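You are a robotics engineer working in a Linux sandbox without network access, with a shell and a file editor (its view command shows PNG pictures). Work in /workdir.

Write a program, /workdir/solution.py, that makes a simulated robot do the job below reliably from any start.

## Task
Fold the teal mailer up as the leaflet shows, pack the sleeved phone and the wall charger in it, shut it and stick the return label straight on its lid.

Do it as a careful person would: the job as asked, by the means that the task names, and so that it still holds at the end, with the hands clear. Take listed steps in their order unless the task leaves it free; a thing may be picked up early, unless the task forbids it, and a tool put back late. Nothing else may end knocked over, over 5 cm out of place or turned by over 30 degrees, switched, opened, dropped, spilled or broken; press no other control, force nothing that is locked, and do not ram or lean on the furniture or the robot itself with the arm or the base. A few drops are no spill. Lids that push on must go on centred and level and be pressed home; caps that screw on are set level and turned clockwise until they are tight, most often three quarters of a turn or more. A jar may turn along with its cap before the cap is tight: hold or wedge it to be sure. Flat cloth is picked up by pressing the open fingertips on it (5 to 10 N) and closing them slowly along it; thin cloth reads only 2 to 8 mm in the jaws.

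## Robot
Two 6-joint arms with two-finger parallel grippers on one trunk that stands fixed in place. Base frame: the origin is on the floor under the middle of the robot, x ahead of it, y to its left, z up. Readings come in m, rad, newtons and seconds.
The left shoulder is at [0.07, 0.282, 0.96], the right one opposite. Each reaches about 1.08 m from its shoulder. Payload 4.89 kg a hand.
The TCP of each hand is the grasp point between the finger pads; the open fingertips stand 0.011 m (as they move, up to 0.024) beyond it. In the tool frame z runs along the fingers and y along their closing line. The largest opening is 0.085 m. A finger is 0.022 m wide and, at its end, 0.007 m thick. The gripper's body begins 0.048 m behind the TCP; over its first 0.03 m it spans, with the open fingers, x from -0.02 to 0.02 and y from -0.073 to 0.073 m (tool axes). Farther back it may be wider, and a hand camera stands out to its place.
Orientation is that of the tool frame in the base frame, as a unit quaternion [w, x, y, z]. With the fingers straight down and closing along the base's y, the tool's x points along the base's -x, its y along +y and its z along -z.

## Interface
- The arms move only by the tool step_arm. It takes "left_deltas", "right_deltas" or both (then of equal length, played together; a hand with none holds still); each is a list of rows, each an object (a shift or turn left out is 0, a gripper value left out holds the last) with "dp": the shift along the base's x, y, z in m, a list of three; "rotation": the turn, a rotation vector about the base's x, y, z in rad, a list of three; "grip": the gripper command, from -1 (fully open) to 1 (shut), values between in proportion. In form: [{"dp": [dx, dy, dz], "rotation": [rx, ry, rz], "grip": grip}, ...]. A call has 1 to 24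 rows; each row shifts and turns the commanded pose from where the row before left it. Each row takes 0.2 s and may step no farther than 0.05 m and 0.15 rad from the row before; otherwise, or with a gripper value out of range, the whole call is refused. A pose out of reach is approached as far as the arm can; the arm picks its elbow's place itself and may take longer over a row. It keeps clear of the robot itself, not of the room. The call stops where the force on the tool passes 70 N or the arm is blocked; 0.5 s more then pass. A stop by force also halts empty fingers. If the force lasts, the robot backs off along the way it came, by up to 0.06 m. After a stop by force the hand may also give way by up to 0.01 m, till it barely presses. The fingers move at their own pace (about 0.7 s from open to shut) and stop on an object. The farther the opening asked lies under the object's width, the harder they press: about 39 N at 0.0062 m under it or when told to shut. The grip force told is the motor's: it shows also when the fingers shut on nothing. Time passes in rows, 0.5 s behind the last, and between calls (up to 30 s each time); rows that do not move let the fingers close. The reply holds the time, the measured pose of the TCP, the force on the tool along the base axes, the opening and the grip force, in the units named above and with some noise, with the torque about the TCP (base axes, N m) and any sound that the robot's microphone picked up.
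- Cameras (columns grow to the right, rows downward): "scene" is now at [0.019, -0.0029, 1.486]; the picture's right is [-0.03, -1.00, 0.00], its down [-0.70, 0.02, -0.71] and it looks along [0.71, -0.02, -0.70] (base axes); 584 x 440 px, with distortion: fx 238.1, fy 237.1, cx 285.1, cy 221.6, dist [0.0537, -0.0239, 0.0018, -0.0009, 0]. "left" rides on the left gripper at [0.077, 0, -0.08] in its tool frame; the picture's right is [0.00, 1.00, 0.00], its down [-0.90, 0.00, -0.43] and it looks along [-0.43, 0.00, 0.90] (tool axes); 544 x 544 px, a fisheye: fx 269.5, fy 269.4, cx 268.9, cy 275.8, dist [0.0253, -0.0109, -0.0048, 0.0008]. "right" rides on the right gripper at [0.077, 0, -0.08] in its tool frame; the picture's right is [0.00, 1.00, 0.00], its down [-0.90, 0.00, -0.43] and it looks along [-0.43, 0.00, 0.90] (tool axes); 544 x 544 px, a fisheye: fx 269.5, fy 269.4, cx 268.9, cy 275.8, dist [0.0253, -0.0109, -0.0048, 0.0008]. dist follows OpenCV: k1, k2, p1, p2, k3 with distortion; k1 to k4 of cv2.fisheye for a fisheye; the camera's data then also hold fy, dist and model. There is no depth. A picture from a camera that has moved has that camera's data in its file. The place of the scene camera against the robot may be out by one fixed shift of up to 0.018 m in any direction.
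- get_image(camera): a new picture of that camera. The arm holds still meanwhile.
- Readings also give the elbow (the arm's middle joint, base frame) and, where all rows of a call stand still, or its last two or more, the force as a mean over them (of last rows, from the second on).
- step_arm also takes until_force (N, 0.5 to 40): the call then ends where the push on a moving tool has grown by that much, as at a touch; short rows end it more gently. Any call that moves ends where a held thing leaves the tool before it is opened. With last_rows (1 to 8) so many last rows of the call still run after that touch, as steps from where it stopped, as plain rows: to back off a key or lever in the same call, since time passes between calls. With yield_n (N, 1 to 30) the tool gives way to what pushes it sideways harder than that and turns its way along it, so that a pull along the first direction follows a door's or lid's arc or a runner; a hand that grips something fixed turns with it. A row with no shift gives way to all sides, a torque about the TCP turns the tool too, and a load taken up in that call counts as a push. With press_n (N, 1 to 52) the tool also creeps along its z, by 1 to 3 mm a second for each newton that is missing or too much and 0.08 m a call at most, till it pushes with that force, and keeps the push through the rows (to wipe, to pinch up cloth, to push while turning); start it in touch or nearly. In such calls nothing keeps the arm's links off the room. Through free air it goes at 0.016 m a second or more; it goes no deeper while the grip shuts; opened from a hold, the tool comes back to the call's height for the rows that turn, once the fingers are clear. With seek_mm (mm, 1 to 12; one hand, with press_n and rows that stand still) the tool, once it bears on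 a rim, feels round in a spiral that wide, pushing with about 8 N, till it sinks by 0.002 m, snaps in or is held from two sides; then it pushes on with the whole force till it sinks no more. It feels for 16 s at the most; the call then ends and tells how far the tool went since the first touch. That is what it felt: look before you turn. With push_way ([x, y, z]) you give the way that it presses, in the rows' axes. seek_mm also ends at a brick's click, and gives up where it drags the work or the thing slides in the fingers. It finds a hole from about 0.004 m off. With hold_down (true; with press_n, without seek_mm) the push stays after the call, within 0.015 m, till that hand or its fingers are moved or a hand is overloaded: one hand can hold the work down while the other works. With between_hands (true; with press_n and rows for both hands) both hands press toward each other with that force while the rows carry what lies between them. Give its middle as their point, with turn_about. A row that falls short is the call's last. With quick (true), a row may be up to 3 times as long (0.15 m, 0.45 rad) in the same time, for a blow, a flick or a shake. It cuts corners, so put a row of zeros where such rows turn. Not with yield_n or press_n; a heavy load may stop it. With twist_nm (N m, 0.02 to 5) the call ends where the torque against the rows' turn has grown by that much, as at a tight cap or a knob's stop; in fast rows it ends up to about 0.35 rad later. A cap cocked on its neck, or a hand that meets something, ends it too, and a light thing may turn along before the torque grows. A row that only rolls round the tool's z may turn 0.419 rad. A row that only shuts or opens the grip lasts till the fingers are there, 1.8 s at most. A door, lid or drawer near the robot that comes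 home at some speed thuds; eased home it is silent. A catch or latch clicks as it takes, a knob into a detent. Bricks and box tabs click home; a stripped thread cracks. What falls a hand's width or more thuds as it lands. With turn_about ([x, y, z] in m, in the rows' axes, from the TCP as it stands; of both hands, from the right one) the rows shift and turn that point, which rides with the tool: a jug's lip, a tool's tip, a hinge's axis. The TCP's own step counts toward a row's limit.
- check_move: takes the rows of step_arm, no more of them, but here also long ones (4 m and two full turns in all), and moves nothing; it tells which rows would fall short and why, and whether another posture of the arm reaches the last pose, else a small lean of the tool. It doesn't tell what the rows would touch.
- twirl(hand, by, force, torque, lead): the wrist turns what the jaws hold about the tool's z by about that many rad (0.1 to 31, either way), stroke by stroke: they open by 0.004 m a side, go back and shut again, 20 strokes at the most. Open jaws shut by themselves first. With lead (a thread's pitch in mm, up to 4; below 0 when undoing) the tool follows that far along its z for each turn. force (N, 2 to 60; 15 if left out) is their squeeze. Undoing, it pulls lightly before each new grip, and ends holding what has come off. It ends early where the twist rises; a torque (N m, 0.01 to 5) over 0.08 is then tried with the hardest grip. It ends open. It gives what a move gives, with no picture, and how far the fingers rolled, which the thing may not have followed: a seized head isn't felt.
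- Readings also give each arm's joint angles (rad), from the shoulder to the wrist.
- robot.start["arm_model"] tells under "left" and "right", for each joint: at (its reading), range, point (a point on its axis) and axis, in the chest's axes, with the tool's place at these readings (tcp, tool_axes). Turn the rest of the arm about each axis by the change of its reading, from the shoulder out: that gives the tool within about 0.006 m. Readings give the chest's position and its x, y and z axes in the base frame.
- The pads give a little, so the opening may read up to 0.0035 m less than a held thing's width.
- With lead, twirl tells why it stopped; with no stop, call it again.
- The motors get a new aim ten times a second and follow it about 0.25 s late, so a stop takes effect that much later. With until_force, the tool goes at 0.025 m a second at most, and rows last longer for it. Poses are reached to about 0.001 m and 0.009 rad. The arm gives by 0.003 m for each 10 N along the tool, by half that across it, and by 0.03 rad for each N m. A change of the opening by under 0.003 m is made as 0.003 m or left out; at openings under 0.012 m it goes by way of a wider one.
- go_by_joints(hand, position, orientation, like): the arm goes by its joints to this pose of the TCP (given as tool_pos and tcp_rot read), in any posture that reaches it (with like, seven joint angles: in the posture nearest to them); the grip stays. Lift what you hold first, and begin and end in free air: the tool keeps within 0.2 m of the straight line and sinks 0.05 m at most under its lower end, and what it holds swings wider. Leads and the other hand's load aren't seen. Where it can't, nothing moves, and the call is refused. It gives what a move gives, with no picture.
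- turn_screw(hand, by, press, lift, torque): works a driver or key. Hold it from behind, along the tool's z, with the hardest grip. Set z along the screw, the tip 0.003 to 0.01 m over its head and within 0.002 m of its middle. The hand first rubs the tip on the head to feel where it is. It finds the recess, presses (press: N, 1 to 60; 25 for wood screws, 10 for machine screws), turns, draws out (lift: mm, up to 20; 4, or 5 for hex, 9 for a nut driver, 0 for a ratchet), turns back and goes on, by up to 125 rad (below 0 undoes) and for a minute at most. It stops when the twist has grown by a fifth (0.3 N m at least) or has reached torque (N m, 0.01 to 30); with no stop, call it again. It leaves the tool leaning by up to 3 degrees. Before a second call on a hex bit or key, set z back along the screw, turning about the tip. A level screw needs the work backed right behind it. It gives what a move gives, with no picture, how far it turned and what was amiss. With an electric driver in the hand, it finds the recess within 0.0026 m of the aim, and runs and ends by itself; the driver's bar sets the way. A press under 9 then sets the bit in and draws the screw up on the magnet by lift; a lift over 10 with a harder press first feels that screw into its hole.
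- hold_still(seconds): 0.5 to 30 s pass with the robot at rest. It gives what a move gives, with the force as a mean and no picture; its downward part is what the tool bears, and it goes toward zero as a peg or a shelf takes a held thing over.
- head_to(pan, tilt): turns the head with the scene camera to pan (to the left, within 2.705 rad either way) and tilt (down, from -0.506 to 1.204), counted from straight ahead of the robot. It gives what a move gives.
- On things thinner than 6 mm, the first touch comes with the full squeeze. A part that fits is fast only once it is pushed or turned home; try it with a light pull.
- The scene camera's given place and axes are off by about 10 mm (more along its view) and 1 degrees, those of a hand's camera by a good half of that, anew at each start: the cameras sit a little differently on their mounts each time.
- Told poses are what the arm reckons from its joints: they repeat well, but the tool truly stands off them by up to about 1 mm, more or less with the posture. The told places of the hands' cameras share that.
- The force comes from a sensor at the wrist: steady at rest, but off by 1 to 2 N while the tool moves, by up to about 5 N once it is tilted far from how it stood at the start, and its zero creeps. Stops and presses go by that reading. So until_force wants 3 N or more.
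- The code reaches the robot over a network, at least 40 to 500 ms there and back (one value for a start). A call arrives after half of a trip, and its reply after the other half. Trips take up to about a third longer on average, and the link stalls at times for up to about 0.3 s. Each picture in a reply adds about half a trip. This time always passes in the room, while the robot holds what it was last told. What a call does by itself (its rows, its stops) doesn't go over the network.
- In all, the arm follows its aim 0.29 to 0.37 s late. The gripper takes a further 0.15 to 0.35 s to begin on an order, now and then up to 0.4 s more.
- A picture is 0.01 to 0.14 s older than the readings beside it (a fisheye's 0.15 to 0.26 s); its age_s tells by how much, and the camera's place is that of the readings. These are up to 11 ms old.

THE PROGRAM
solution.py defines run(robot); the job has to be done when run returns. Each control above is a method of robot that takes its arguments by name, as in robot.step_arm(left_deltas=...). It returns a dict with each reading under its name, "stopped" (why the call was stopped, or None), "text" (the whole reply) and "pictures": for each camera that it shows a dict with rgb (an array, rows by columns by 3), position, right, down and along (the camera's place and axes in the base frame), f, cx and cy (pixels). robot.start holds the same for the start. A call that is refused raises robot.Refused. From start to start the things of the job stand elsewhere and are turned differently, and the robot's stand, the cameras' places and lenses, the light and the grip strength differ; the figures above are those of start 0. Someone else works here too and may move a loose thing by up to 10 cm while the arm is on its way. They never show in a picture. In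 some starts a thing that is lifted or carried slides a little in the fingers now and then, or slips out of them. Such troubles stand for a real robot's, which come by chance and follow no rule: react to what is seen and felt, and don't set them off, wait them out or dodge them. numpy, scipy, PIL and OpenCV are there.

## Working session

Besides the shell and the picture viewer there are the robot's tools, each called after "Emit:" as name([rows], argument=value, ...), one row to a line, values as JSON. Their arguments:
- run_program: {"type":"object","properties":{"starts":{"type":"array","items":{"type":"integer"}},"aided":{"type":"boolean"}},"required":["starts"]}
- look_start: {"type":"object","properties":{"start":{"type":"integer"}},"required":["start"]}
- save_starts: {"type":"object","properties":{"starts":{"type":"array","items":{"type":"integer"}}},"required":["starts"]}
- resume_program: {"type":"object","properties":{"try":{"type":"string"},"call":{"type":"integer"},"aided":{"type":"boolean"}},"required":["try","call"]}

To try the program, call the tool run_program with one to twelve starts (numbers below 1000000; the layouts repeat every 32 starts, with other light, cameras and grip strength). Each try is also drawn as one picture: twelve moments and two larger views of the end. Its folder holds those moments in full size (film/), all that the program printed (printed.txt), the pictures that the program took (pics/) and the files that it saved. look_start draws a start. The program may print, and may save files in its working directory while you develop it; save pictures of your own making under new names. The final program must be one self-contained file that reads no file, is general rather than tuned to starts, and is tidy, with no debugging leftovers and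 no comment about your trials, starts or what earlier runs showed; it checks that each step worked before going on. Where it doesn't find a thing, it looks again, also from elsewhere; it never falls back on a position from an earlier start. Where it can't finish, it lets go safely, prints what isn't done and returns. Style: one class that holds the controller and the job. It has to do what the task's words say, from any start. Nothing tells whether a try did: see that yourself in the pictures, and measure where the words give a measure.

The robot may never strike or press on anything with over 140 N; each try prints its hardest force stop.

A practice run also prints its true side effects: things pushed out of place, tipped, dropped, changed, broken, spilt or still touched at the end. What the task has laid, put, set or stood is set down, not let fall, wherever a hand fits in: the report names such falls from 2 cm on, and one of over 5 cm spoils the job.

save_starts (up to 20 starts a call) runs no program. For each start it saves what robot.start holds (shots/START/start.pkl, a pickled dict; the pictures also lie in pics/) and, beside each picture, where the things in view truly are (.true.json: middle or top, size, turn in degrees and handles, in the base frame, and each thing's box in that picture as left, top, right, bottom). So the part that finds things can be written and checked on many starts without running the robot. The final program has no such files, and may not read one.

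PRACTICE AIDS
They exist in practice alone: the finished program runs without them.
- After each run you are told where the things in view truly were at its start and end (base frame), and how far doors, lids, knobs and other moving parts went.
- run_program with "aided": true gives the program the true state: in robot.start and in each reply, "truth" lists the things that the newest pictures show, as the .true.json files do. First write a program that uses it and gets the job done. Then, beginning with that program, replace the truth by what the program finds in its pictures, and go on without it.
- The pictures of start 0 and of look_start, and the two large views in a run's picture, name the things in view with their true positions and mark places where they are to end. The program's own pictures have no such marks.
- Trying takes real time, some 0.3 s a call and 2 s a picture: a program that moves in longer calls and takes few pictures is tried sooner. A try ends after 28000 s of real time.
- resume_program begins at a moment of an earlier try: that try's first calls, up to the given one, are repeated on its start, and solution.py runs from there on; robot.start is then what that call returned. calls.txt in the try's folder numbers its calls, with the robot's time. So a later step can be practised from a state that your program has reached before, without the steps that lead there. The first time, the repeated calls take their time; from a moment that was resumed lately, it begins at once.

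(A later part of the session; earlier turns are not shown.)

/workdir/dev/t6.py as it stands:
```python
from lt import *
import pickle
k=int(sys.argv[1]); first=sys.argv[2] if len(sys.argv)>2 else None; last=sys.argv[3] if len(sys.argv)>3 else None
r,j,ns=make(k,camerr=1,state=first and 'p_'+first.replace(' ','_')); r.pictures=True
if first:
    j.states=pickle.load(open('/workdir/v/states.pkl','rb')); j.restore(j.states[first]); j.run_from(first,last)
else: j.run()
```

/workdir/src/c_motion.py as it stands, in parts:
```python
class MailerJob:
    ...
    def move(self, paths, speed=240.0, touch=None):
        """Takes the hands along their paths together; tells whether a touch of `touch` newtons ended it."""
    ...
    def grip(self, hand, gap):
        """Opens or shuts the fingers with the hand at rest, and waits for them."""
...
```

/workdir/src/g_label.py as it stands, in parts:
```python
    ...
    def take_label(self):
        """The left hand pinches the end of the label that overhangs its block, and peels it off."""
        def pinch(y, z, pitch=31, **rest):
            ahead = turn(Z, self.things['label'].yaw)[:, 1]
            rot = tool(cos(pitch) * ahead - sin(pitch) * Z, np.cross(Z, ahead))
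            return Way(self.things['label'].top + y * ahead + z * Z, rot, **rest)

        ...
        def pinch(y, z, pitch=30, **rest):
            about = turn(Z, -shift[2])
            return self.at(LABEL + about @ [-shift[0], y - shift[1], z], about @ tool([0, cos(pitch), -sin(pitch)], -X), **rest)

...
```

```bash
cd /workdir; cat src/e_fold.py
```

```text
    # ------------------------------------------------------------------ folding

    def touching(self, point, normal, rot, **rest):
        """The waypoint at which the shut fingertips touch a face at `point`, from the side `normal`."""
        normal = np.asarray(normal, float)
        stand_off = 11.0 * abs(rot[:, 0] @ normal) + 7.3 * abs(rot[:, 1] @ normal)
        return self.at(np.asarray(point, float) + stand_off * normal, rot, **rest)

    def behind(self, hinge, outward, angle, reach, rot, **rest):
        """The fingertips on the outer face of a panel that is folded up by `angle` about a level crease."""
        outward = np.asarray(outward, float)
        normal = sin(angle) * outward - cos(angle) * Z
        point = np.asarray(hinge, float) + reach * (cos(angle) * outward + sin(angle) * Z) + CARD / 2 * normal
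        return self.touching(point, normal, rot, **rest)

    def press_path(self, spot, along, camera, sink=12.0):
        """The path on which a hand comes down to hold the card against the table."""
        rot = tool(along, camera)
        tip = self.touching([*spot, CARD], Z, rot).tip
        rot = self.axes @ rot
        return [Way(tip + 90 * Z - 40 * rot[:, 2], rot, SHUT), Way(tip + 10 * Z), Way(tip - sink * Z, speed=50)]

    def hold_base(self, hand):
        s = SIDE[hand]
        return self.press_path([s * 20, 5], [-s * 0.3, 0.26, -1], [s, -1, 0], 14)

    def hold_far(self, hand):
        """The hand comes in under the lid and holds the base beyond the reach of the front wall."""
        s = SIDE[hand]
        press = self.press_path([s * 22, 24], [-s * 0.45, 0.17, -1], [s * 0.2, -1, 0], 15)
        return [self.at([s * 150, -30, 100], gap=SHUT)._replace(rot=press[0].rot), self.at([s * 22, -20, 40])] + press[1:]

    def hold_near(self, hand):
        """The hand holds the base with its knuckles in front of the wings."""
        s = SIDE[hand]
        return self.press_path([s * 10, 7], [-s * 0.22, 0.34, -1], -Y, 14)

    def hold_rim(self, hand):
        """The hand presses on the outer edge of a side wall, clear of the lid."""
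        s = SIDE[hand]
        rot, tip = tool([-s * 0.3, 0, -1], s * X), np.array([s * 93.0, 5, 60.0])
        return [self.at(tip + [s * 25, 0, 60], rot, SHUT), self.at(tip + 10 * Z), self.at(tip - 13 * Z, speed=50)]

    def lift_off(self, hand):
        tip, rot = self.aim[hand][:2]
        return [Way(tip + 18 * Z, speed=80), Way(tip + 100 * Z - 40 * rot[:, 2])]

    def stand_clear(self, expected=(), **spots):
        """Both hands go aside, or to the spot given, and look at the mailer."""
        self.move({hand: self.lift_off(hand) * (hand == self.holder) + [spots.get(hand, self.aside(hand))] for hand in HANDS})
        self.holder = None
        return self.find_mailer(expected)

    def step_back(self, expected):
        """The hand that has folded something goes aside and looks at what has become of it."""
        hand = OTHER[self.holder]
        self.go(hand, [self.aside(hand)])
        self.find_mailer(expected)

    def hold(self, hand, approach=None):
        """This hand takes over holding the mailer down."""
        if self.holder != hand:
            self.stand_clear()
            self.go(hand, (approach or self.hold_base)(hand))
            self.holder = hand

    def slide_to(self, x, y):
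        """The holding hand slides the mailer over the table."""
        tip, shift = self.measured(self.holder).tip - 7 * Z, [x, y, TABLE] - self.origin
        self.go(self.holder, [Way(tip), Way(tip + shift + 2 * unit(shift))], 60)
        self.origin = self.origin + shift
        self.stand_clear()

    def edge(self, x):
        """Where the table's front edge runs under the mailer, at this x."""
        return (self.table_front - self.origin[0] - x * self.axes[0, 0]) / self.axes[0, 1]

    def fold_back_wall(self):
        """The left hand tips the blank over the table's edge, so that the right one gets under the lid."""
        if self.holder or self.angles:
            self.stand_clear({'back': 50.0})
        if self.angles.get('back', 0.0) < 20 and not self.lay_ready():
            return False
        steep, low = (tool([0, cos(pitch), -sin(pitch)], -Y) for pitch in (55, 32))
        edge = self.edge(0)

        def tipping(angle):
            return self.touching([-20, edge - 75 * cos(angle), CARD - 75 * sin(angle)], Z, steep)

        def under_lid(angle, x=104.0, roll=-90.0, reach=112.0):
            t = min(angle, 90) / 90
            rot = tool([-cos(20 + 12 * t), 0.25 * (1 - t), -sin(20 + 12 * t)], [0, sin(roll * t), cos(roll * t)])
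            return self.behind([x, 52.5, 1.5], Y, angle, reach, rot)

        self.move({'left': [tipping(-40)._replace(gap=SHUT), tipping(-8)],
                   'right': [self.at([190, 150, 130], None, SHUT)._replace(rot=under_lid(16).rot), under_lid(16, 165)]})
        self.go('left', [tipping(19)], 50)
        self.say('tipped')
        self.go('right', [under_lid(16)], 150)
        self.say('under')
        hold = self.touching([25, edge + 19, CARD], Z, low)
        self.go('left', [tipping(-12)._replace(speed=60), Way(hold.tip + 30 * Z, hold.rot), Way(hold.tip - 16 * Z, speed=50)])
        self.say('held')
        self.go('right', [under_lid(a) for a in [*span(16, 136, 12), *span(136, 55, 27)]], 130)
        self.say('raised')

        def on_wall(angle, x=-20.0, reach=48.0):
            rot = tool([-cos(62), 0, -sin(62)], [-0.5, 0.85, 0.2])
            return self.behind([x, 52.5, 1.5], Y, angle, reach - max(angle - 135, 0) / 6, rot)

        onto = [under_lid(a, 92, 70, 175 - 0.65 * a) for a in span(30, 124, 19)]
        onto += [on_wall(124, 75, 94), on_wall(126, 20, 80), on_wall(126)]
        self.move({'left': [Way(hold.tip + 25 * Z, speed=80), self.at([-90, -40, 70])]
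                   + self.press_path([-182, 20], [0.33, 0.1, -1], -Y, 16),
                   'right': [under_lid(45, 165), under_lid(45, 165, 70, 143)]})
        self.holder, self.angles['back'] = 'left', 50.0
        self.say('held')
        self.go('right', onto, 130)
        self.say('on wall')
        self.go('right', [on_wall(a) for a in span(126, 166, 10)] + [self.at([-20, 16, 5]), Way(wait=2.0)], 50)
        self.say('over')
        self.go('right', [on_wall(a) for a in span(166, 126, 20)] + onto[:0:-1] + [under_lid(68, 170, 70, 130)], 150)
        self.angles.update({'left back ear': -20.0, 'right back ear': -20.0})
        self.step_back({'back': 83.0})
        return self.angles['back'] > 62

    def fold_front_wall(self):
        """A finger of the left hand gets under the overhanging front wall and bends it over."""
        def under_wall(angle):
            pitch = np.interp(angle, [0, 60, 130, 170], [48, 41, 41, 56])
            x, reach = np.interp(angle, [60, 130], [-35, -20]), 46 - max(angle - 135, 0) / 6
            return self.behind([x, -52.5, 1.5], -Y, angle, reach, tool([0.15 * min(angle, 60) / 60, cos(pitch), -sin(pitch)], -Y))

        self.hold('right', self.hold_far)
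        self.go('left', [self.at([-35, -126, 50], tool([0, cos(55), -sin(55)], -Y), SHUT), self.at([-35, -126, -26])])
        self.say('held')
        self.go('left', [self.at([-35, -97, -26])] + [under_wall(a) for a in span(0, 166, 12)]
                + [self.at([-20, -13, 6]), Way(wait=2.0)], 70)
        self.say('over')
        self.go('left', [under_wall(a) for a in span(166, 80, 25)] + [self.at([-60, -110, 70])], 150)
        self.angles.update({'left front ear': -38.0, 'right front ear': -38.0})
        self.step_back({'front': 88.0})
        return self.angles['front'] > 62

    def fold_ears(self, hand):
        """One finger sweeps the back ear and then the front ear round, past square."""
        self.hold(OTHER[hand])
        s = SIDE[hand]
        finger = tool([-s * cos(35), 0, -sin(35)], -Y)
        path = [self.at([s * 200, -60, 110], finger, SHUT)]
        for end in (1, -1):
            def behind_ear(angle, height=18.0):
                reach, behind = 34.0, 1.5 + 11 * abs(cos(angle)) + 4 * abs(sin(angle))
                return self.at([s * (84.7 + reach * cos(angle) + behind * sin(angle)),
                                end * (53.5 - reach * sin(angle) + behind * cos(angle)), height])
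            path += [self.at([s * 160, end * 112, 40]), self.at([s * 104, end * 112, 18])]
            path += [behind_ear(a)._replace(speed=70) for a in span(-42, 164, 21)] + [Way(wait=2.0)]
            self.go(hand, path)
            self.say('over')
            path = [behind_ear(a)._replace(speed=120) for a in span(164, 80, 30)] + [self.at([s * 150, end * 20, 50])]
        self.go(hand, path)
        ears = hand + ' front ear', hand + ' back ear'
        self.step_back({'front': 82.0, 'back': 77.0, ears[0]: 90.0, ears[1]: 86.0})
        return all(self.angles[ear] > 58 for ear in ears)

    def raise_side_wall(self, hand):
        """A finger gets under the overhanging end of a side wall, raises it and bends it over the ears."""
        s = SIDE[hand]
        self.hold(OTHER[hand])
        if not -24 < self.edge(s * 195) < 10:
            self.slide_to(self.origin[0] + self.edge(s * 195) + 14, self.origin[1])
            self.hold(OTHER[hand])

        def finger(pitch, swing):
            return tool([-s * cos(pitch) * cos(swing), cos(pitch) * sin(swing), -sin(pitch)], [-s * 0.3, -1, 0.6 * cos(pitch)])

        y = min(self.edge(s * 195) - 20, -32)

        def under_wall(angle):
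            rot = finger(np.interp(angle, [0, 90], [30, 42]), np.interp(angle, [0, 90], [35, 20]))
            return self.behind([s * 88, np.interp(angle, [12, 40], [y, -8]), 1.5], s * X, angle, 102, rot)

        def over_ears(angle):
            rot = finger(np.interp(angle, [90, 225], [42, 68]), 20)
            return self.behind([s * 86, -8, 60], s * X, angle, 42, rot)

        start = under_wall(0)
        self.go(hand, [self.at([s * 235, y - 12, 70], None, SHUT)._replace(rot=start.rot), self.at([s * 235, y - 12, -24])])
        self.say('ready')
        self.go(hand, [self.at([s * 192, y, -24])] + [under_wall(a) for a in span(0, 90, 10)], 90)
        self.say('up')
        self.go(hand, [over_ears(a) for a in span(90, 204, 15)] + [Way(wait=2.5)], 70)
        self.say('over')
        self.go(hand, [over_ears(a) for a in span(204, 150, 27)] + [self.at([s * 110, -8, 135]), self.at([s * 190, -20, 130])], 150)
        self.clicks = 0
        self.step_back({hand + ' outer': 50.0, hand + ' top': 60.0, hand + ' inner': 15.0})
        return self.angles[hand + ' outer'] > 28

    def stand_walls_up(self):
        """The right hand sets the front and back wall upright: leaning, their ears stand too high."""
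        self.hold('left')
        side, front = tool([-cos(32), 0, -sin(32)], -Y), tool([-0.5, 0.42, -0.75], -Y)
        self.go('right', [self.at([200, 110, 130], side, SHUT), self.behind([175, 52.5, 1.5], Y, 62, 125, side)]
                + [self.behind([106, 52.5, 1.5], Y, a, 125, side) for a in (62, 76, 92)], 150)
        self.say('back up')
        self.go('right', [self.behind([106, 52.5, 1.5], Y, 80, 125, side), self.at([200, 85, 130]), self.at([190, -110, 110]),
                          self.behind([30, -52.5, 1.5], -Y, 55, 50, front)]
                + [self.behind([30, -52.5, 1.5], -Y, a, 50, front, speed=60) for a in (75, 93)])
        self.say('front up')
        self.go('right', [self.at([40, -100, 60]), self.at([190, -90, 120])])
        self.step_back({'front': 89.0, 'back': 84.0})
        return self.angles['front'] > 81 and self.angles['back'] > 76

    def lock_side_wall(self, hand):
        """One finger holds the outer wall up from outside; the other turns the inner wall down to it."""
        s = SIDE[hand]

        def jaws(outside, inside):
            across = np.subtract(outside, inside)
            gap = np.linalg.norm(across)
            along = np.array([s * across[1], 0, -across[0]]) / gap
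            x, z = np.add(outside, inside) / 2
            return self.at([s * x, -3, z], tool(along * cos(15) + Y * sin(15), -Y), gap)

        def rolling(angle):
            # Pushed near its foot, and slightly upward, the inner wall rides over the floor to the slots.
            reach = np.interp(angle, [190, 240, 270], [37, 51, 40])
            inside = np.array([82 + reach * cos(angle) - 1.5 * sin(angle), 61 + reach * sin(angle) + 1.5 * cos(angle)])
            return jaws([90.0, min(43, inside[1])], inside)

        def nearing(x, z):
            return jaws([x + 35, z - 52], [x, z])

        self.hold(OTHER[hand])
        self.go(hand, [nearing(175, 100), nearing(145, 87), nearing(85, 90)._replace(speed=90), rolling(128)._replace(speed=70)])
        self.say('raised')
        self.go(hand, [rolling(a) for a in span(128, 240, 10)], 45)
        self.say('half')
        self.go(hand, [rolling(a) for a in span(240, 264, 6)] + [rolling(270)._replace(gap=8, wait=0.6)], 25)
        self.say('shut')
        self.go(hand, [self.at([s * 85, -3, 6])], 25)
        self.say('clicked')
        self.grip(hand, 18)
        self.go(hand, [self.at([s * 85, -15, 75], speed=100), Way(gap=SHUT, wait=0.6), self.at([s * 83, -3, 69]),
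                       self.at([s * 83, -3, 50], speed=30), Way(wait=0.2)])
        self.say('pressed')
        self.go(hand, [self.at([s * 85, -10, 100])])
        self.angles.update({'front': 90.0, 'back': 89.0, hand + ' front ear': 90.0, hand + ' back ear': 90.0,
                            hand + ' top': 92.0, hand + ' inner': 87.0})
        self.step_back({hand + ' outer': 90.0})
        return self.clicks > 0 and self.angles[hand + ' outer'] > 78

    def on_lid(self, lid, x, length):
        """The point of the lid's middle plane this far from its hinge, with the lid `lid` above level."""
        return np.array([x, 53.5 - length * cos(lid), 60.0 + length * sin(lid)])

    def fold_wing(self, hand):
        """One finger sweeps a wing round till it lies on the lid, and then bends the lid back with it."""
        self.hold(OTHER[hand], self.hold_near)
        s, rest = SIDE[hand], self.lid_angle()
        low, bent, free = 82 + (rest - 90) / 4, 140.0, 105.0

        def behind_wing(angle, lid):
            swing = np.interp(angle, [0, 100, 160], [-10, 55, 78])
            reach = np.interp(angle, [0, 60, 120, 180], [38, 34, 38, 34])
            lean = min(lid, np.interp(angle, [20, 130], [97, 112]))
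            up, ahead = np.array([0, -cos(lean), sin(lean)]), np.array([0, -sin(lean), -cos(lean)])
            rot = tool(-s * cos(swing) * X - sin(swing) * ahead - 0.55 * up, -up)
            ahead = np.array([0, -sin(lid), -cos(lid)])
            point = self.on_lid(lid, s * 77, 48) + reach * (s * cos(angle) * X + sin(angle) * ahead)
            point = point + CARD / 2 * (s * sin(angle) * X - cos(angle) * ahead)
            return self.at(point + 11 * rot[:, 0] - 6.5 * (cos(swing) * ahead - s * sin(swing) * X), rot, SHUT)

        first = behind_wing(-36, rest)
        self.go(hand, [first._replace(tip=first.tip + self.axes @ [s * 60, -55, 35]), Way(first.tip + self.axes @ [s * 45, 0, 10]), first])
        self.say('behind')
        # The lid's crease is softer than the wing's, so the lid comes forward with the finger.
        self.go(hand, [behind_wing(a, np.interp(a, [-10, 40, 140, 175], [rest, low, low, 90])) for a in span(-36, 175, 15)]
                + [behind_wing(175, lid) for lid in span(90, bent, 15)] + [Way(wait=1.4)], 70)
        self.say('wing over')
        self.go(hand, [behind_wing(175, (bent + 2 * free) / 3)] + [behind_wing(a, free) for a in span(175, 75, 25)]
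                + [Way(behind_wing(75, free).tip + self.axes @ [s * 50, -25, 30])], 130)
        facing = self.at(*viewing([s * 80, 45, 110], [-s * 0.1, 0.6, -0.8], -Y, 290)[:3])
        self.stand_clear({'lid': -18.0, hand + ' wing': 95.0}, **{hand: facing})
        return self.angles[hand + ' wing'] > 82

    def fold_flap(self):
        """The right hand takes the flap loosely by its end, and folds it while it bends the lid back."""
        def fork(lid, flap, reach=27.0, gap=6.0):
            outward = np.array([0, -cos(lid - flap), sin(lid - flap)])
            return self.at(self.on_lid(lid, 38, 101) + reach * outward, tool(-outward, X), gap)

        self.hold('left')
        lid, found = self.lid_angle(), self.angles.get('flap', 0.0)
        flap = max(found, lid - 100)
        start = fork(lid, found, gap=70)._replace(rot=fork(lid, flap).rot)
        self.go('right', [start._replace(tip=start.tip - 70 * start.rot[:, 2]), start._replace(speed=120)])
        self.grip('right', 6)
        self.say('forked')
        self.go('right', [fork(lid + t * (158 - lid), flap + t * (118 - flap)) for t in span(0, 1, 0.1)] + [Way(wait=0.6)], 120)
        self.say('flap over')
        self.go('right', [fork(158 - t * 32, 118 - t * 58) for t in span(0, 1, 0.25)]
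                + [fork(126, 60, gap=24)._replace(wait=0.4), fork(126, 60, 80, 24)], 120)
        self.step_back({'lid': -26.0, 'flap': 42.0})
        return self.angles['flap'] > 20 and self.lid_angle() > 106

    def draw_in(self):
        """The right hand slides the mailer wholly onto the table, and well into the reach of the left one."""
        x, points = self.table_front + 68, self.obstacles()
        y = np.clip(420 - np.sqrt(880.0 ** 2 - (x - 60) ** 2), self.origin[1], self.origin[1] + 90)
        while y > self.origin[1] and distance_to(rectangle(x - 55, x + 110, y - 90, y + 90), points).min() < 50:
            y -= 5
        self.hold('right', self.hold_near)
        self.slide_to(x, y)
        return self.origin[0] > self.table_front + 52
```

```bash
cd /workdir; cat src/f_pack.py src/g_label.py src/z_dev.py; cat v/body.py
```

```text
    # ------------------------------------------------------------------ packing

    def mailer_parts(self):
        """The tray and, while it is open, the lid, as things in the way."""
        parts = [([0, 0, 62], [180, 110, 62])] + [([0, 85, 200], [162, 90, 200])] * int(self.lid_angle() > 30)
        return [Thing(self.world(top), self.pose()[2], np.array(size, float)) for top, size in parts]

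    def others(self, name):
        return [thing for other, thing in self.things.items() if other != name] + (self.mailer_parts() if self.angles else [])

    def margin(self, ways, name):
        """How much room the left hand has at these waypoints, or how much reach is left if that is less."""
        points = np.array([hand_points(way) for way in ways])
        x, _, z = points.reshape(-1, 3).T
        room = min(*(distance_to_thing(thing, points.reshape(-1, 3)) for thing in self.others(name)),
                   points[:, 12:, 2].min() - TABLE, (self.table_front + DEPTH + 0.3 * (z - TABLE) - x).min())
        angles, stretch = zip(*(posture('left', way.tip - overhang(way.gap) * way.rot[:, 2], way.rot) for way in ways))
        return min(room - 5, 600 * (0.985 - max(stretch)), 150 - np.abs(angles)[:, 3].max())

    def plan_grip(self, name, thing):
        """The grip across a thing with the most room and the least lean: its margin, its waypoint and its heading."""
        plans, width, phone = [], thing.size[1], name == 'phone'
        for heading in (thing.yaw, thing.yaw + 180):
            ahead = turn(Z, heading)[:, 0]
            for lean, spare in grid((14, 22, 30) if phone else (0, 12, 24, 32), (24, 14)):
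                tip = np.array([*thing.top[:2], TABLE + 4 + 11 * sin(lean)]) - 42 * phone * ahead
                rot, gap = tool(sin(lean) * ahead - cos(lean) * Z, -ahead), width + spare
                way = Way(tip - (overhang(width) - overhang(gap)) * rot[:, 2], rot, gap)
                margin = self.margin([way._replace(tip=way.tip + rise * Z) for rise in (0, 20, 40)], name)
                roll = posture('left', way.tip, rot)[0][3]
                plans.append((min(margin, 8) + 0.15 * spare - 0.05 * lean - 0.01 * abs(roll), margin, way, heading))
        return max(plans, key=lambda plan: plan[0])[1:]

    def plan_slide(self, name):
        """The shortest slide by a fingertip that brings a thing to where it can be gripped, if there is one."""
        thing, others = self.things[name], self.others(name)

        def room(shift):
            return min(distance_to_thing(other, lifted(footprint(thing) + shift[:2], TABLE)) for other in others)

        shifts = grid(np.arange(-200, 61, 20), np.arange(-140, 141, 20), [0])
        for shift in shifts[np.argsort(np.linalg.norm(shifts, axis=1))][1:]:
            x, y, _ = thing.top + shift - [self.table_front, self.table_right, 0]
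            if not (70 < x < DEPTH - 60 and 150 < y < 680) \
                    or min(room(t * shift) for t in span(0, 1, 0.15)) < min(10, room(0 * shift) - 1) \
                    or self.plan_grip(name, thing._replace(top=thing.top + shift))[0] < 12:
                continue
            for lean, heading, roll in grid((15, 30, 42, 52), (0, -35, 35), (0, 50, -50, 90, -90, 130, -130)):
                rot = turn(Z, heading) @ turn(Y, -lean) @ turn(Z, roll) @ tool(-Z, -X)
                tip = thing.top + (11 * abs(rot[2, 0]) + 7.3 * abs(rot[2, 1])) * Z
                if self.margin([Way(tip + t * shift, rot, SHUT) for t in (0, 0.3, 0.6, 1)], name) > 4:
                    return Way(tip, rot, SHUT), shift
        return None

    def slide(self, way, shift):
        """The left hand's fingertips come down on a thing and drag it along."""
        self.go('left', [way._replace(tip=way.tip + 70 * Z - 30 * way.rot[:, 2]), Way(way.tip + 15 * Z)])
        if self.go('left', [Way(way.tip - 6 * Z)], touch=4):
            self.go('left', [Way(self.measured('left').tip - 4 * Z)])
            self.say('on it')
            goal = self.measured('left').tip + shift
            for _ in range(3):          # the arm gives under the friction
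                self.go('left', [Way(self.aim['left'].tip + (goal - self.measured('left').tip) * [1, 1, 0])], 60)
            self.say('slid')
        self.go('left', self.lift_off('left'))

    def hover(self, name, way):
        """The left hand looks at a thing from close by; tells whether it is still where it was."""
        before = self.things[name]
        self.go('left', [way])
        if not self.spot(name, self.look('left'), before.top):
            self.refind(name)
        if not same_place(before, self.things[name]):
            return False
        self.things[name] = self.things[name]._replace(top=(before.top + self.things[name].top) / 2)
        self.go('left', [way])
        return True

    def approach(self, name):
        """Brings the left hand over a thing, following it if it has been moved; gives the grip and its heading."""
        slides = 0
        for _ in range(8):
            thing = self.things[name]
            margin, way, heading = self.plan_grip(name, thing)
            self.say('grip %s margin %.0f lean %.0f gap %.0f' % (name, margin, np.degrees(np.arccos(-way.rot[2, 2])), way.gap))
            slide = margin < 0 and slides < 3 and self.plan_slide(name)
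            if slide:
                slides += 1
                self.slide(*slide)
                self.things[name] = thing._replace(top=thing.top + slide[1])
                self.refind(name)
            elif self.hover(name, way._replace(tip=way.tip + 55 * Z - 65 * way.rot[:, 2])):
                return self.plan_grip(name, self.things[name])[1:]
        raise Failed(f'the {name} does not keep its place')

    def still_held(self):
        return self.carrying is not None and self.gap('left') > self.things[self.carrying[0]].size[1] - 7

    def put_back(self):
        """Sets the carried thing down where it was taken from."""
        taken, (x, y, z) = self.carrying[1], self.local(self.aim['left'].tip)
        out = [self.at([x, self.lane(), 105]), self.at([-215, self.lane(), 118])] * int(x > -195 and y < 40)
        self.go('left', [self.at([x, y, max(z, 60)])] + out + [Way(taken.tip + 100 * Z, taken.rot), Way(taken.tip + 20 * Z)], 150)
        self.go('left', [Way(taken.tip)], touch=4)

    def lane(self):
        """The y along which the open hand passes in front of the standing wings."""
        return -30 - 0.9 * np.clip(112 - self.lid_angle(), 0, 20)

    def carry(self, path, speed):
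        """Moves the left hand, and makes sure that it still holds what it has picked up."""
        self.go('left', path, speed)
        if not self.still_held():
            raise Failed(f'the {self.carrying[0]} has slipped out of the fingers')

    def is_packed(self, name, sure=False):
        """Looks whether a thing lies in the tray, and slides the phone to the middle, where the wings pass its ends."""
        top = CARD + LOOKS['phone'][0].size[2]
        floor = TABLE + (CARD if name == 'phone' else top)
        for _ in range(3):
            views = self.stand_clear(left=self.at(*viewing([0, 0, 20], [0.08, 0.38, -1], -Y, 295)[:3]))[:1]
            x, y, _ = self.origin
            pose, found = max((search_thing(views, look, (x - 30, x + 31, y - 50, y + 51), floor=floor) for look in LOOKS[name]),
                              key=lambda result: result[1])
            self.saw(name, found, views, pose)
            sure = sure or found > 0.4
            x, y, _ = self.local([*whole_phone(pose, views, floor, teal)[:2], TABLE])
            if name != 'phone' or found < 0.4 or abs(x) < 3:
                break
            self.say('off centre %.1f' % x)
            self.hold('right', self.hold_rim)
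            self.slide(self.touching([x / 2, y - 5, top], Z, tool([0.1, 0.22, -1], -Y), gap=SHUT),
                       self.axes @ [-x, 0, 0])
        if sure:
            del self.things[name]
        return sure

    def pack(self, name):
        """The left hand lays the phone on the floor of the tray, or the charger on the phone."""
        if name in self.find_things(*self.things, needed=name):
            return name in self.picked and self.is_packed(name, self.picked[name])
        way, heading = self.approach(name)
        thing = self.things[name]
        width = thing.size[1]
        self.go('left', [way._replace(tip=way.tip + 45 * Z), Way(way.tip + (thing.size[2] + 6) * Z)], 150)
        if self.go('left', [way], touch=6):
            raise Failed(f'something is in the way of the fingers at the {name}')
        self.say('at ' + name)
        if abs(self.grip('left', width - 10) - width) > 6:
            raise Failed(f'the fingers did not get hold of the {name}')
        self.say('gripped')
        self.carrying, self.picked[name] = (name, self.aim['left']), False
        grasp, foot = self.aim['left'].tip, np.array([*thing.top[:2], TABLE])
        self.carry([Way(grasp + 20 * Z, speed=80), Way(grasp + 85 * Z - 15 * way.rot[:, 2])], 200)
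        self.say('lifted')
        x, y, _ = self.local(self.aim['left'].tip)
        if name == 'phone':
            # The hand cannot follow it down between the walls: the far end is set on the floor first.
            lie = turn(Y, 14)
            place = np.array([62.0, 1.0, CARD]) - lie @ [63, 0, 0]
        else:
            lie, place = turn(Z, 90), np.array([0.0, 4.0, CARD + LOOKS['phone'][0].size[2]])
        change = self.axes @ lie @ turn(Z, -heading)
        self.carry([self.at([min(x, -225), y, 100]), self.at([-225, 25, 110]),
                    self.at([-200, self.lane(), 118])._replace(rot=change @ way.rot)], 200)
        self.say('beside')
        self.find_mailer(cameras=['right'])
        tip = self.world(place) + change @ (grasp - foot)
        self.carry([Way(tip + self.axes @ [0, self.lane(), 85]), Way(tip + self.axes @ [0, -6, 55]), Way(tip + 36 * Z)], 200)
        self.say('over the floor')
        self.go('left', [Way(tip - 3 * Z)], touch=4)
        self.say('down')
        if self.aim['left'].tip[2] > tip[2] + 20:
            raise Failed(f'the {name} does not go down into the tray')
        self.picked[name], self.carrying, tip = self.still_held(), None, self.aim['left'].tip
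        self.grip('left', width + 5)
        self.say('let go')
        self.go('left', [Way(tip + 25 * Z, speed=80), Way(tip + self.axes @ [0, -10, 55]), Way(tip + self.axes @ [0, self.lane(), 100]),
                         Way(tip + self.axes @ [-60, self.lane(), 150])])
        return self.is_packed(name)

    # ------------------------------------------------------------------ shutting the lid

    def lower_lid(self):
        """A finger of the right hand gets behind the lid and creases it forward."""
        def on_back(lid, length=76.0, off=0.0):
            pitch, normal = np.interp(lid, [60, 120], [50, 30]), np.array([0, sin(lid), cos(lid)])
            point = self.on_lid(lid, 48, length) + (CARD / 2 + off) * normal
            return self.touching(point, normal, tool([-cos(pitch), 0, -sin(pitch)], -Y), gap=SHUT)

        self.hold('left', self.hold_rim)
        lid = self.lid_angle()
        start = on_back(lid, off=28)
        self.go('right', [start._replace(tip=start.tip + self.axes @ [130, -30, 70]), Way(start.tip + self.axes @ [70, 0, 20]), start])
        self.say('behind')
        self.go('right', [on_back(a) for a in span(lid + 5, 22, 10)] + [Way(wait=1.5)], 90)
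        self.say('lid down')
        self.go('right', [on_back(a) for a in span(22, 72, 20)] + [Way(on_back(72).tip + self.axes @ [90, 10, 50])], 150)
        self.angles['flap'] = min(self.angles['flap'], 60.0)
        self.step_back({'lid': 34.0})
        return self.lid_angle() < 70

    def shut_lid(self):
        """One finger of the right hand holds the lid down while the other steers the flap in; then it is pressed home."""
        def jaws(rear, front):
            across = rear - front
            return self.at((rear + front) / 2, tool([0, across[2], -across[1]], X), np.linalg.norm(across))

        def lid_spot(lid):
            return self.on_lid(lid, 0, 76) + CARD / 2 * np.array([0, sin(lid), cos(lid)])

        def astride(lid, flap):
            way = lid - flap
            return jaws(lid_spot(lid), self.on_lid(lid, 0, 101) + 35 * np.array([0, -cos(way), sin(way)])
                        + CARD / 2 * np.array([0, sin(way), cos(way)]))

        def pressing(lid):
            return jaws(lid_spot(lid), lid_spot(lid) + [0, -54, -12])

        self.hold('left', self.hold_rim)
        above = astride(50, 57)
        self.go('right', [Way(above.tip + 50 * Z + 25 * self.axes[:, 1], self.axes @ tool(-Z, X), above.gap),
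                          Way(above.tip + 25 * Z + 20 * self.axes[:, 1]), astride(44, 66)._replace(speed=70)])
        self.say('astride')
        self.go('right', [astride(a, f) for a, f in ((42, 80), (40, 95), (37, 108), (33, 120), (27, 120), (22, 118))], 40)
        self.say('entered')
        self.go('right', [jaws(lid_spot(21), lid_spot(21) + [0, -38, -18]), pressing(20)]
                + [pressing(a) for a in span(20, -6, 4)] + [Way(wait=2.0)], 40)
        self.say('shut')
        blocked = self.local(self.measured('right').tip)[2] > 57
        self.go('right', [Way(self.aim['right'].tip + 25 * Z, speed=50), Way(self.aim['right'].tip + 90 * Z)])
        self.angles['flap'] = 80.0
        self.stand_clear({'lid': 90.0}, right=self.at([195, 40, 65], tool([-cos(35), 0, -sin(35)], -Y), SHUT))
        if blocked or self.lid_angle() > 7:
            return False
        self.angles.update(back=90.0, lid=91.0, flap=88.0)
        return True

    # ------------------------------------------------------------------ the label

    def take_label(self):
        """The left hand pinches the end of the label that overhangs its block, and peels it off."""
        def pinch(y, z, pitch=31, **rest):
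            ahead = turn(Z, self.things['label'].yaw)[:, 1]
            rot = tool(cos(pitch) * ahead - sin(pitch) * Z, np.cross(Z, ahead))
            return Way(self.things['label'].top + y * ahead + z * Z, rot, **rest)

        self.refind('label')
        if not any(self.hover('label', pinch(-85, 62, 36, gap=32)) for _ in range(4)):
            raise Failed('the label does not keep its place')
        self.go('left', [pinch(-62, 6), pinch(-30, 2, speed=60)])
        self.say('at label')
        self.go('left', [pinch(-30, 6, gap=16, speed=20)])
        self.grip('left', 0)
        self.say('pinched')
        self.go('left', [pinch(-25, 22), pinch(-21, 37), pinch(-21, 70)], 30)
        self.say('peeled')

    def lay_label(self):
        """The left hand lays the label on the lid, and lets go of it once the right one has pinned its far end."""
        shift = np.zeros(3)

        def pinch(y, z, pitch=30, **rest):
            about = turn(Z, -shift[2])
            return self.at(LABEL + about @ [-shift[0], y - shift[1], z], about @ tool([0, cos(pitch), -sin(pitch)], -X), **rest)

        self.take_label()
        self.move({'left': [pinch(-22, 70, speed=150)],
                   'right': [self.at(*viewing(LABEL + 50 * Z, [-0.6, -0.1, -0.8], X, 240)[:3])]})
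        axes = self.axes
        views = self.find_mailer(cameras=['right'])
        seen, found = fit_held_label(views, self.measured('left').tip, axes)
        self.saw('held label', found, views, seen)
        if found < 0.3:
            return False
        shift = (seen - np.clip(seen, -1.5, 1.5)) * (found > 0.5)
        self.go('left', [pinch(-22, 45, speed=80), pinch(-27, 25), pinch(-30, 9, 28)], 30)
        self.say('laid')
        self.go('right', [self.at(LABEL + [30, 35, 90], tool([-0.25, -0.1, -1], X)), self.at(LABEL + [0, 28, 12])])
        self.go('right', [self.at(LABEL + [0, 28, -3]), Way(wait=0.4)], 30)
        self.say('pinned')
        self.go('left', [pinch(-27, 15, 28, gap=14)._replace(wait=0.8)], 15)
        self.go('left', [pinch(-42, 14, 28), pinch(-58, 13, 28), pinch(-90, 50, speed=100)], 25)
        self.say('out')
        self.move({'left': [self.aside('left')], 'right': [self.at(LABEL + [0, 28, 25], speed=60)]})
        return True

    def press_label(self):
        """The right hand presses the label on all over, and both hands look whether it sits straight."""
        def dab(y, z, **rest):
            return self.at(LABEL + [0, y, z], tool(-Z, -Y), 30.0, **rest)

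        self.go('right', [dab(28, 25)])
        for y in (28, 0, -28):
            self.go('right', [dab(y, 15), dab(y, 4), dab(y, -6 + y / 20, speed=25), Way(wait=0.8)], 80)
            self.say('dab')
            self.go('right', [dab(y, 15)], 80)
        self.go('right', [dab(-28, 80)])
        views = self.stand_clear()
        x, y, z = self.world(LABEL)
        look = LOOKS['label'][0]
        pose, found = search_thing(views, look, (x - 30, x + 31, y - 30, y + 31), floor=z + 2 - look.size[2])
        self.saw('label', found, views, pose)
        return found > 0.5 and abs(sin(pose[2] - self.pose()[2])) < sin(10) and self.lid_angle() < 7

    # ------------------------------------------------------------------ the job

    def persist(self, what, step, *args):
        """Repeats a step till it tells that it has worked, four times at the most."""
        for _ in range(4):
            self.say('--- ' + what)
            try:
                if step(*args):
                    return True
            except (Failed, self.robot.Refused) as trouble:
                print(f'While trying to {what}: {trouble}')
                self.retreat()
        return False

    def steps(self):
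        return [('find the blank', self.survey),
                ('find the phone, the label and the charger', lambda: not self.find_things(*LOOKS)),
                ('fold the back wall up', self.fold_back_wall),
                ('fold the front wall up', self.fold_front_wall),
                ('fold the left ears in', self.fold_ears, 'left'),
                ('fold the right ears in', self.fold_ears, 'right'),
                ('raise the right wall', self.raise_side_wall, 'right'),
                ('stand the walls upright', self.stand_walls_up),
                ('lock the right wall', self.lock_side_wall, 'right'),
                ('raise the left wall', self.raise_side_wall, 'left'),
                ('lock the left wall', self.lock_side_wall, 'left'),
                ('fold the left wing', self.fold_wing, 'left'),
                ('fold the right wing', self.fold_wing, 'right'),
                ('fold the tuck flap', self.fold_flap),
                ('draw the mailer onto the table', self.draw_in),
                ('pack the phone', self.pack, 'phone'),
                ('pack the charger', self.pack, 'charger'),
                ('lower the lid', self.lower_lid),
                ('shut the lid', self.shut_lid),
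                ('lay the label on the lid', self.lay_label),
                ('press the label on straight', self.press_label)]

    def run(self):
        steps = self.steps()
        while steps and self.persist(*steps[0]):
            del steps[0]
        if steps:
            self.retreat()
            print('Not done:', '; '.join(step[0] for step in steps))
        else:
            print('The mailer is folded, packed, shut and labelled.')


SHORT={'front wall':'F','back wall':'B','lid':'Lid','tuck flap':'Tuck'}
for s_,S_ in (('left','l'),('right','r')):
    for a_,b_ in (('front ear','FE'),('back ear','BE'),('outer wall','O'),('wall top','T'),('inner wall','I'),('lid wing','W')): SHORT[s_+' '+a_]=S_+b_
np.set_printoptions(precision=1,suppress=True,linewidth=200)
class Spy:
    def __init__(s,r): s.r=r; s.T={}; s.start=r.start; s.Refused=r.Refused; s.note(r.start); s.n=0
    def note(s,r):
        t=r.get('truth') or []
        s.T.update({x['name']:x for x in (t['things'] if isinstance(t,dict) else t)})
    def __getattr__(s,n):
        f=getattr(s.r,n)
        def g(**kw):
            r=f(**kw); s.note(r); s.n+=1
            if n!='get_image':
                extra=[l for l in r['text'].split('\n') if l and not l.startswith(('stops so','left_','right_','clock','chest','head pan','left joints','right joints'))]
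                if extra: print('   >>',' | '.join(e[:170] for e in extra))
            return r
        return g
class Dev(MailerJob):
    def __init__(s,robot):
        s.raw=robot; spy=Spy(robot); s.shown={}
        if 'left_tool_pos' not in spy.start: spy.start=spy.hold_still(seconds=0.5)
        super().__init__(spy); s.T=spy.T; s.frames=[]
        for h in HANDS:
            if s.aim[h].gap<2: s.aim[h]=s.aim[h]._replace(gap=SHUT)
    def true_things(s):
        T=s.T; g=lambda n,size:Thing(np.array([*T[n]['centre'][:2],0])*1000+Z*(TABLE+size[2]),T[n]['yaw'],np.array(size,float))
        s.things={k:g(n,z) for k,n,z in (('phone','sleeved phone',(126,59,17)),('charger','wall charger',(83,36,22)),('label','return label',(60,101,52.5))) if n in T}
        c=s.things['charger']; s.things['charger']=c._replace(top=c.top-9*turn(Z,c.yaw)[:,0])
        pad=T.get('orange silicone pad',{'centre':[.707,.423]})['centre']; s.table_front=pad[0]*1000-77; s.table_right=pad[1]*1000-800
    def tpose(s,n='teal mailer'):
        t=s.T[n]; return np.array([t['centre'][0]*1000,t['centre'][1]*1000,t['yaw']])
    def true_frame(s): s.set_pose(s.tpose())
    def true_angles(s):
        N={'front':'front wall','back':'back wall','lid':'lid','flap':'tuck flap'}
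        for h in HANDS:
            for a,b in(('front ear','front ear'),('back ear','back ear'),('outer','outer wall'),('top','wall top'),('inner','inner wall'),('wing','lid wing')): N[h+' '+a]=h+' '+b
        return {k:float(s.T['teal mailer '+v]['now']) for k,v in N.items() if 'teal mailer '+v in s.T}
    def saw(s,tag,found,views,pose=None,angles={}):
        o='      saw %s q%.2f [%s]'%(tag,found,''.join(v.camera[0] for v in views))
        if 'teal mailer' in s.T:
            tp=s.tpose(); ta=s.true_angles()
            if tag in('survey','mailer'):
                p=s.pose() if pose is None else pose; o+=' err %s %.1f '%((p-tp)[:2]@flat(tp[2]),wrap(p[2]-tp[2]))+' '.join('%s %.0f(%.0f)'%(k,v,ta.get(k,0)) for k,v in angles.items())
            if tag=='survey' and 'orange silicone pad' in s.T: pad=s.T['orange silicone pad']['centre']; o+=' front %.1f right %.1f'%(s.table_front-pad[0]*1000+77,s.table_right-pad[1]*1000+800)
            TN={'phone':('sleeved phone',-11),'charger':('wall charger',-9),'label':('return label',0)}
            if tag in TN and TN[tag][0] in s.T:
                t=s.tpose(TN[tag][0]); t[:2]+=flat(t[2])@[TN[tag][1],0]; o+=' err %s %.1f'%((pose-t)[:2]@flat(t[2]),(pose[2]-t[2]+90)%180-90)
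            if tag=='held label': o+=' %s'%pose
        else: o+=' %s %s'%(pose,' '.join('%s %.0f'%kv for kv in angles.items()))
        if views is not getattr(s,'lastviews',None) and not hasattr(type(s.raw),'report'):
            import pickle,copy
            s.lastviews=views; s.shots=getattr(s,'shots',0)+1; o+=' shot%d'%s.shots
            P=[dict({k:v for k,v in w.picture.items() if k!='rgb'},camera=w.camera,png=cv2.imencode('.png',w.picture['rgb'])[1]) for w in views]
            pickle.dump(dict(tag=tag,views=P,truth=copy.deepcopy(s.T),state=s.state(),now={k:v for k,v in s.now.items() if k not in('pictures','truth')}),open('shot%02d.pkl'%s.shots,'wb'))
        print(o)
    def state(s):
        pl=lambda x:tuple(x)
        return dict(mounts=dict(s.mounts),pose=s.pose(),angles=dict(s.angles),front=s.table_front,right=s.table_right,things={k:pl(t) for k,t in s.things.items()},holder=s.holder,aim={h:pl(w) for h,w in s.aim.items()},n=s.robot.n,picked=dict(s.picked))
    def restore(s,d):
        s.mounts=d['mounts']; s.set_pose(d['pose']); s.angles=d['angles']; s.table_front=d['front']; s.table_right=d['right']; s.holder=d['holder']; s.picked=d.get('picked',{})
        s.things={k:Thing(*t) for k,t in d['things'].items()}; s.aim={h:Way(*w) for h,w in d['aim'].items()}
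    def persist(s,what,*a):
        import pickle
        s.states=getattr(s,'states',{}); s.states[what]=s.state()
        if hasattr(type(s.raw),'report'): s.raw.save('/workdir/v/p_%s.pkl'%what.replace(' ','_')); pickle.dump(s.states,open('/workdir/v/states.pkl','wb'))
        else: pickle.dump(s.states,open('states.pkl','wb'))
        return super().persist(what,*a)
    def run_from(s,first,last=None):
        steps=s.steps(); names=[x[0] for x in steps]; s.steps=lambda:steps[names.index(first):names.index(last)+1 if last else None]; s.run()
    def say(s,t=''):
        s.last=t
        a={SHORT[n[12:]]:round(float(x['now'])) for n,x in s.T.items() if n[12:] in SHORT}
        ch=' '.join(f'{k}={v}' for k,v in a.items() if abs(v-s.shown.get(k,0))>=1); s.shown.update(a)
        b=s.T.get('teal mailer'); bx=''
        if b:
            d=s.local(np.array(b['centre'])*1000); dy=wrap(b['yaw']-np.degrees(np.arctan2(s.axes[1,0],s.axes[0,0])))
            bx='box(%.0f %.0f y%.0f t%.0f)'%(d[0],d[1],dy,b['tilt'])
        for n in('sleeved phone','wall charger','return label'):
            x=s.T.get(n)
            if x:
                d=s.local(np.array(x['centre'])*1000); v=(*d,wrap(x['yaw']-s.pose()[2]),x.get('tilt',0))
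                if n in s.shown and np.abs(np.array(x['centre'])*1000-s.shown[n]).max()>1.5: bx+=' %s(%.0f %.0f %.0f y%.0f t%.0f)'%(n.split()[1][:5],*v); del s.shown[n]
                s.shown.setdefault(n,np.array(x['centre'])*1000)
        hs=' '.join('%s(%.0f %.0f %.0f)F(%.0f %.0f %.0f)w%.0f'%(h[0],*s.local(s.measured(h).tip),*(s.force(h)@s.axes),s.gap(h)) for h in HANDS)
        rep=''
        if hasattr(type(s.raw),'report'): rep='\n        '+s.raw.report(); s.frames.append((t,s.raw.d.qpos.copy()))
        print('%5.1f #%d %s: %s %s %s'%(s.now['clock'],s.robot.n,t,ch,bx,hs)+rep)
def run(robot):
    import sys,traceback
    out=sys.stdout; sys.stdout=open('log.txt','w',buffering=1)
    try: Dev(robot).run()
    except Exception: traceback.print_exc(file=sys.stdout); out.write('exception\n')
    sys.stdout=out; print(open('log.txt').read().split('\n')[-2][:200])
```

```bash
cd /workdir; python3 - <<'E'
p='src/g_label.py'; s=open(p).read()
s=s.replace("""        self.take_label()
        self.move({'left': [pinch(-22, 70, speed=150)],""","""        if self.aim['left'].gap > 0:        # else the fingers still pinch it
            self.take_label()
        self.move({'left': [pinch(-22, 70, speed=150)],""")
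s=s.replace("""        if found < 0.3:
            return False
        shift =""","""        if found < 0.3:
            self.grip('left', 32)
            return False
        shift =""")
s=s.replace("""                if step(*args):
                    return True
""","""                if step(*args):
                    return True
                print(f'The check after trying to {what} has failed.')
""")
open(p,'w').write(s)
E
cd dev; time python3 t6.py 0 > ../v/o0.txt; python3 flt.py ../v/o0.txt | cut -c1-170 | tail -70
```

```text
71.2 #50 on wall | r.link-rW:4 
120.3 #70 over | l.body-lW:6 
128.3 #72 over | l.link-lFE:3 
END 545.5 #325 peeled:  box(0 1 y-0 t0) l(-341 122 120)F(0 0 0)w
real	1m30.245s
user	1m30.035s
sys	0m0.391s
```

```bash
cd /workdir; cat dev/an.py; ls runs | tail -20
```

```text
"""anomalies in the logs of a run"""
import sys,re,glob,collections
for f in sorted(glob.glob('/workdir/runs/%s/log.txt'%sys.argv[1])):
    L=open(f).read().split('\n'); print('==',f.split('/')[-2]); step=''; seen=collections.Counter(); last=''
    for l in L:
        m=re.search(r'--- ([^:]*):',l)
        if m:
            step=m[1]; seen[step]+=1
            if seen[step]>1: print('  RETRY',step)
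        tag='  [%s] '%step[-14:]
        if re.match(r' *[\d.]+ #',l):
            last=l.split(':')[0].split(None,2)[2]
            F=[max(abs(int(v)) for v in g.split()) for g in re.findall(r'F\(([^)]*)\)',l)]
            if max(F)>38 or re.match('resync|off c',last) or re.match(r'grip \w+ margin -',last): print(tag,re.sub(r' [A-Za-z]+=-?\d+','',l)[:150])
        elif l.startswith(('While','Not done','Trace')): print(tag,l[:150])
        elif '>>' in l and not re.search('click|as was asked',l): print(tag,last,l.strip()[:30],re.sub(r'.*(\(row|hand\):)','',l)[:70])
        elif 'saw' in l:
            m=re.search(r'saw (\w+( label)?) q([\d.]+) \[(\w+)\]( err \[ *(\S+) +(\S+?) *\] (\S+))?',l)
            q=float(m[3]); e=[abs(float(v)) for v in m.groups()[5:]] if m[5] else [0,0,0]
            ang=[(n,a,b) for n,a,b in re.findall(r'([a-z ]+) (-?\d+)\((-?\d+)\)',l) if abs(int(a)-int(b))>(8 if 'lid' in n else 14) and not re.search('top|inner',n)]
            if q<.65 or max(e[:2])>4 or e[2]>2.5 or ang: print(tag,l.strip()[4:52],*['%s %s(%s)'%a for a in ang],re.findall(r'shot\d+',l))
043_start20
043_start4
043_start7
044_start34
044_start43
044_start47
044_start52
044_start59
045_start35
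045_start37
045_start40
045_start41
045_start44
045_start48
045_start51
045_start79
046_start35
046_start37
046_start40
046_start44
```

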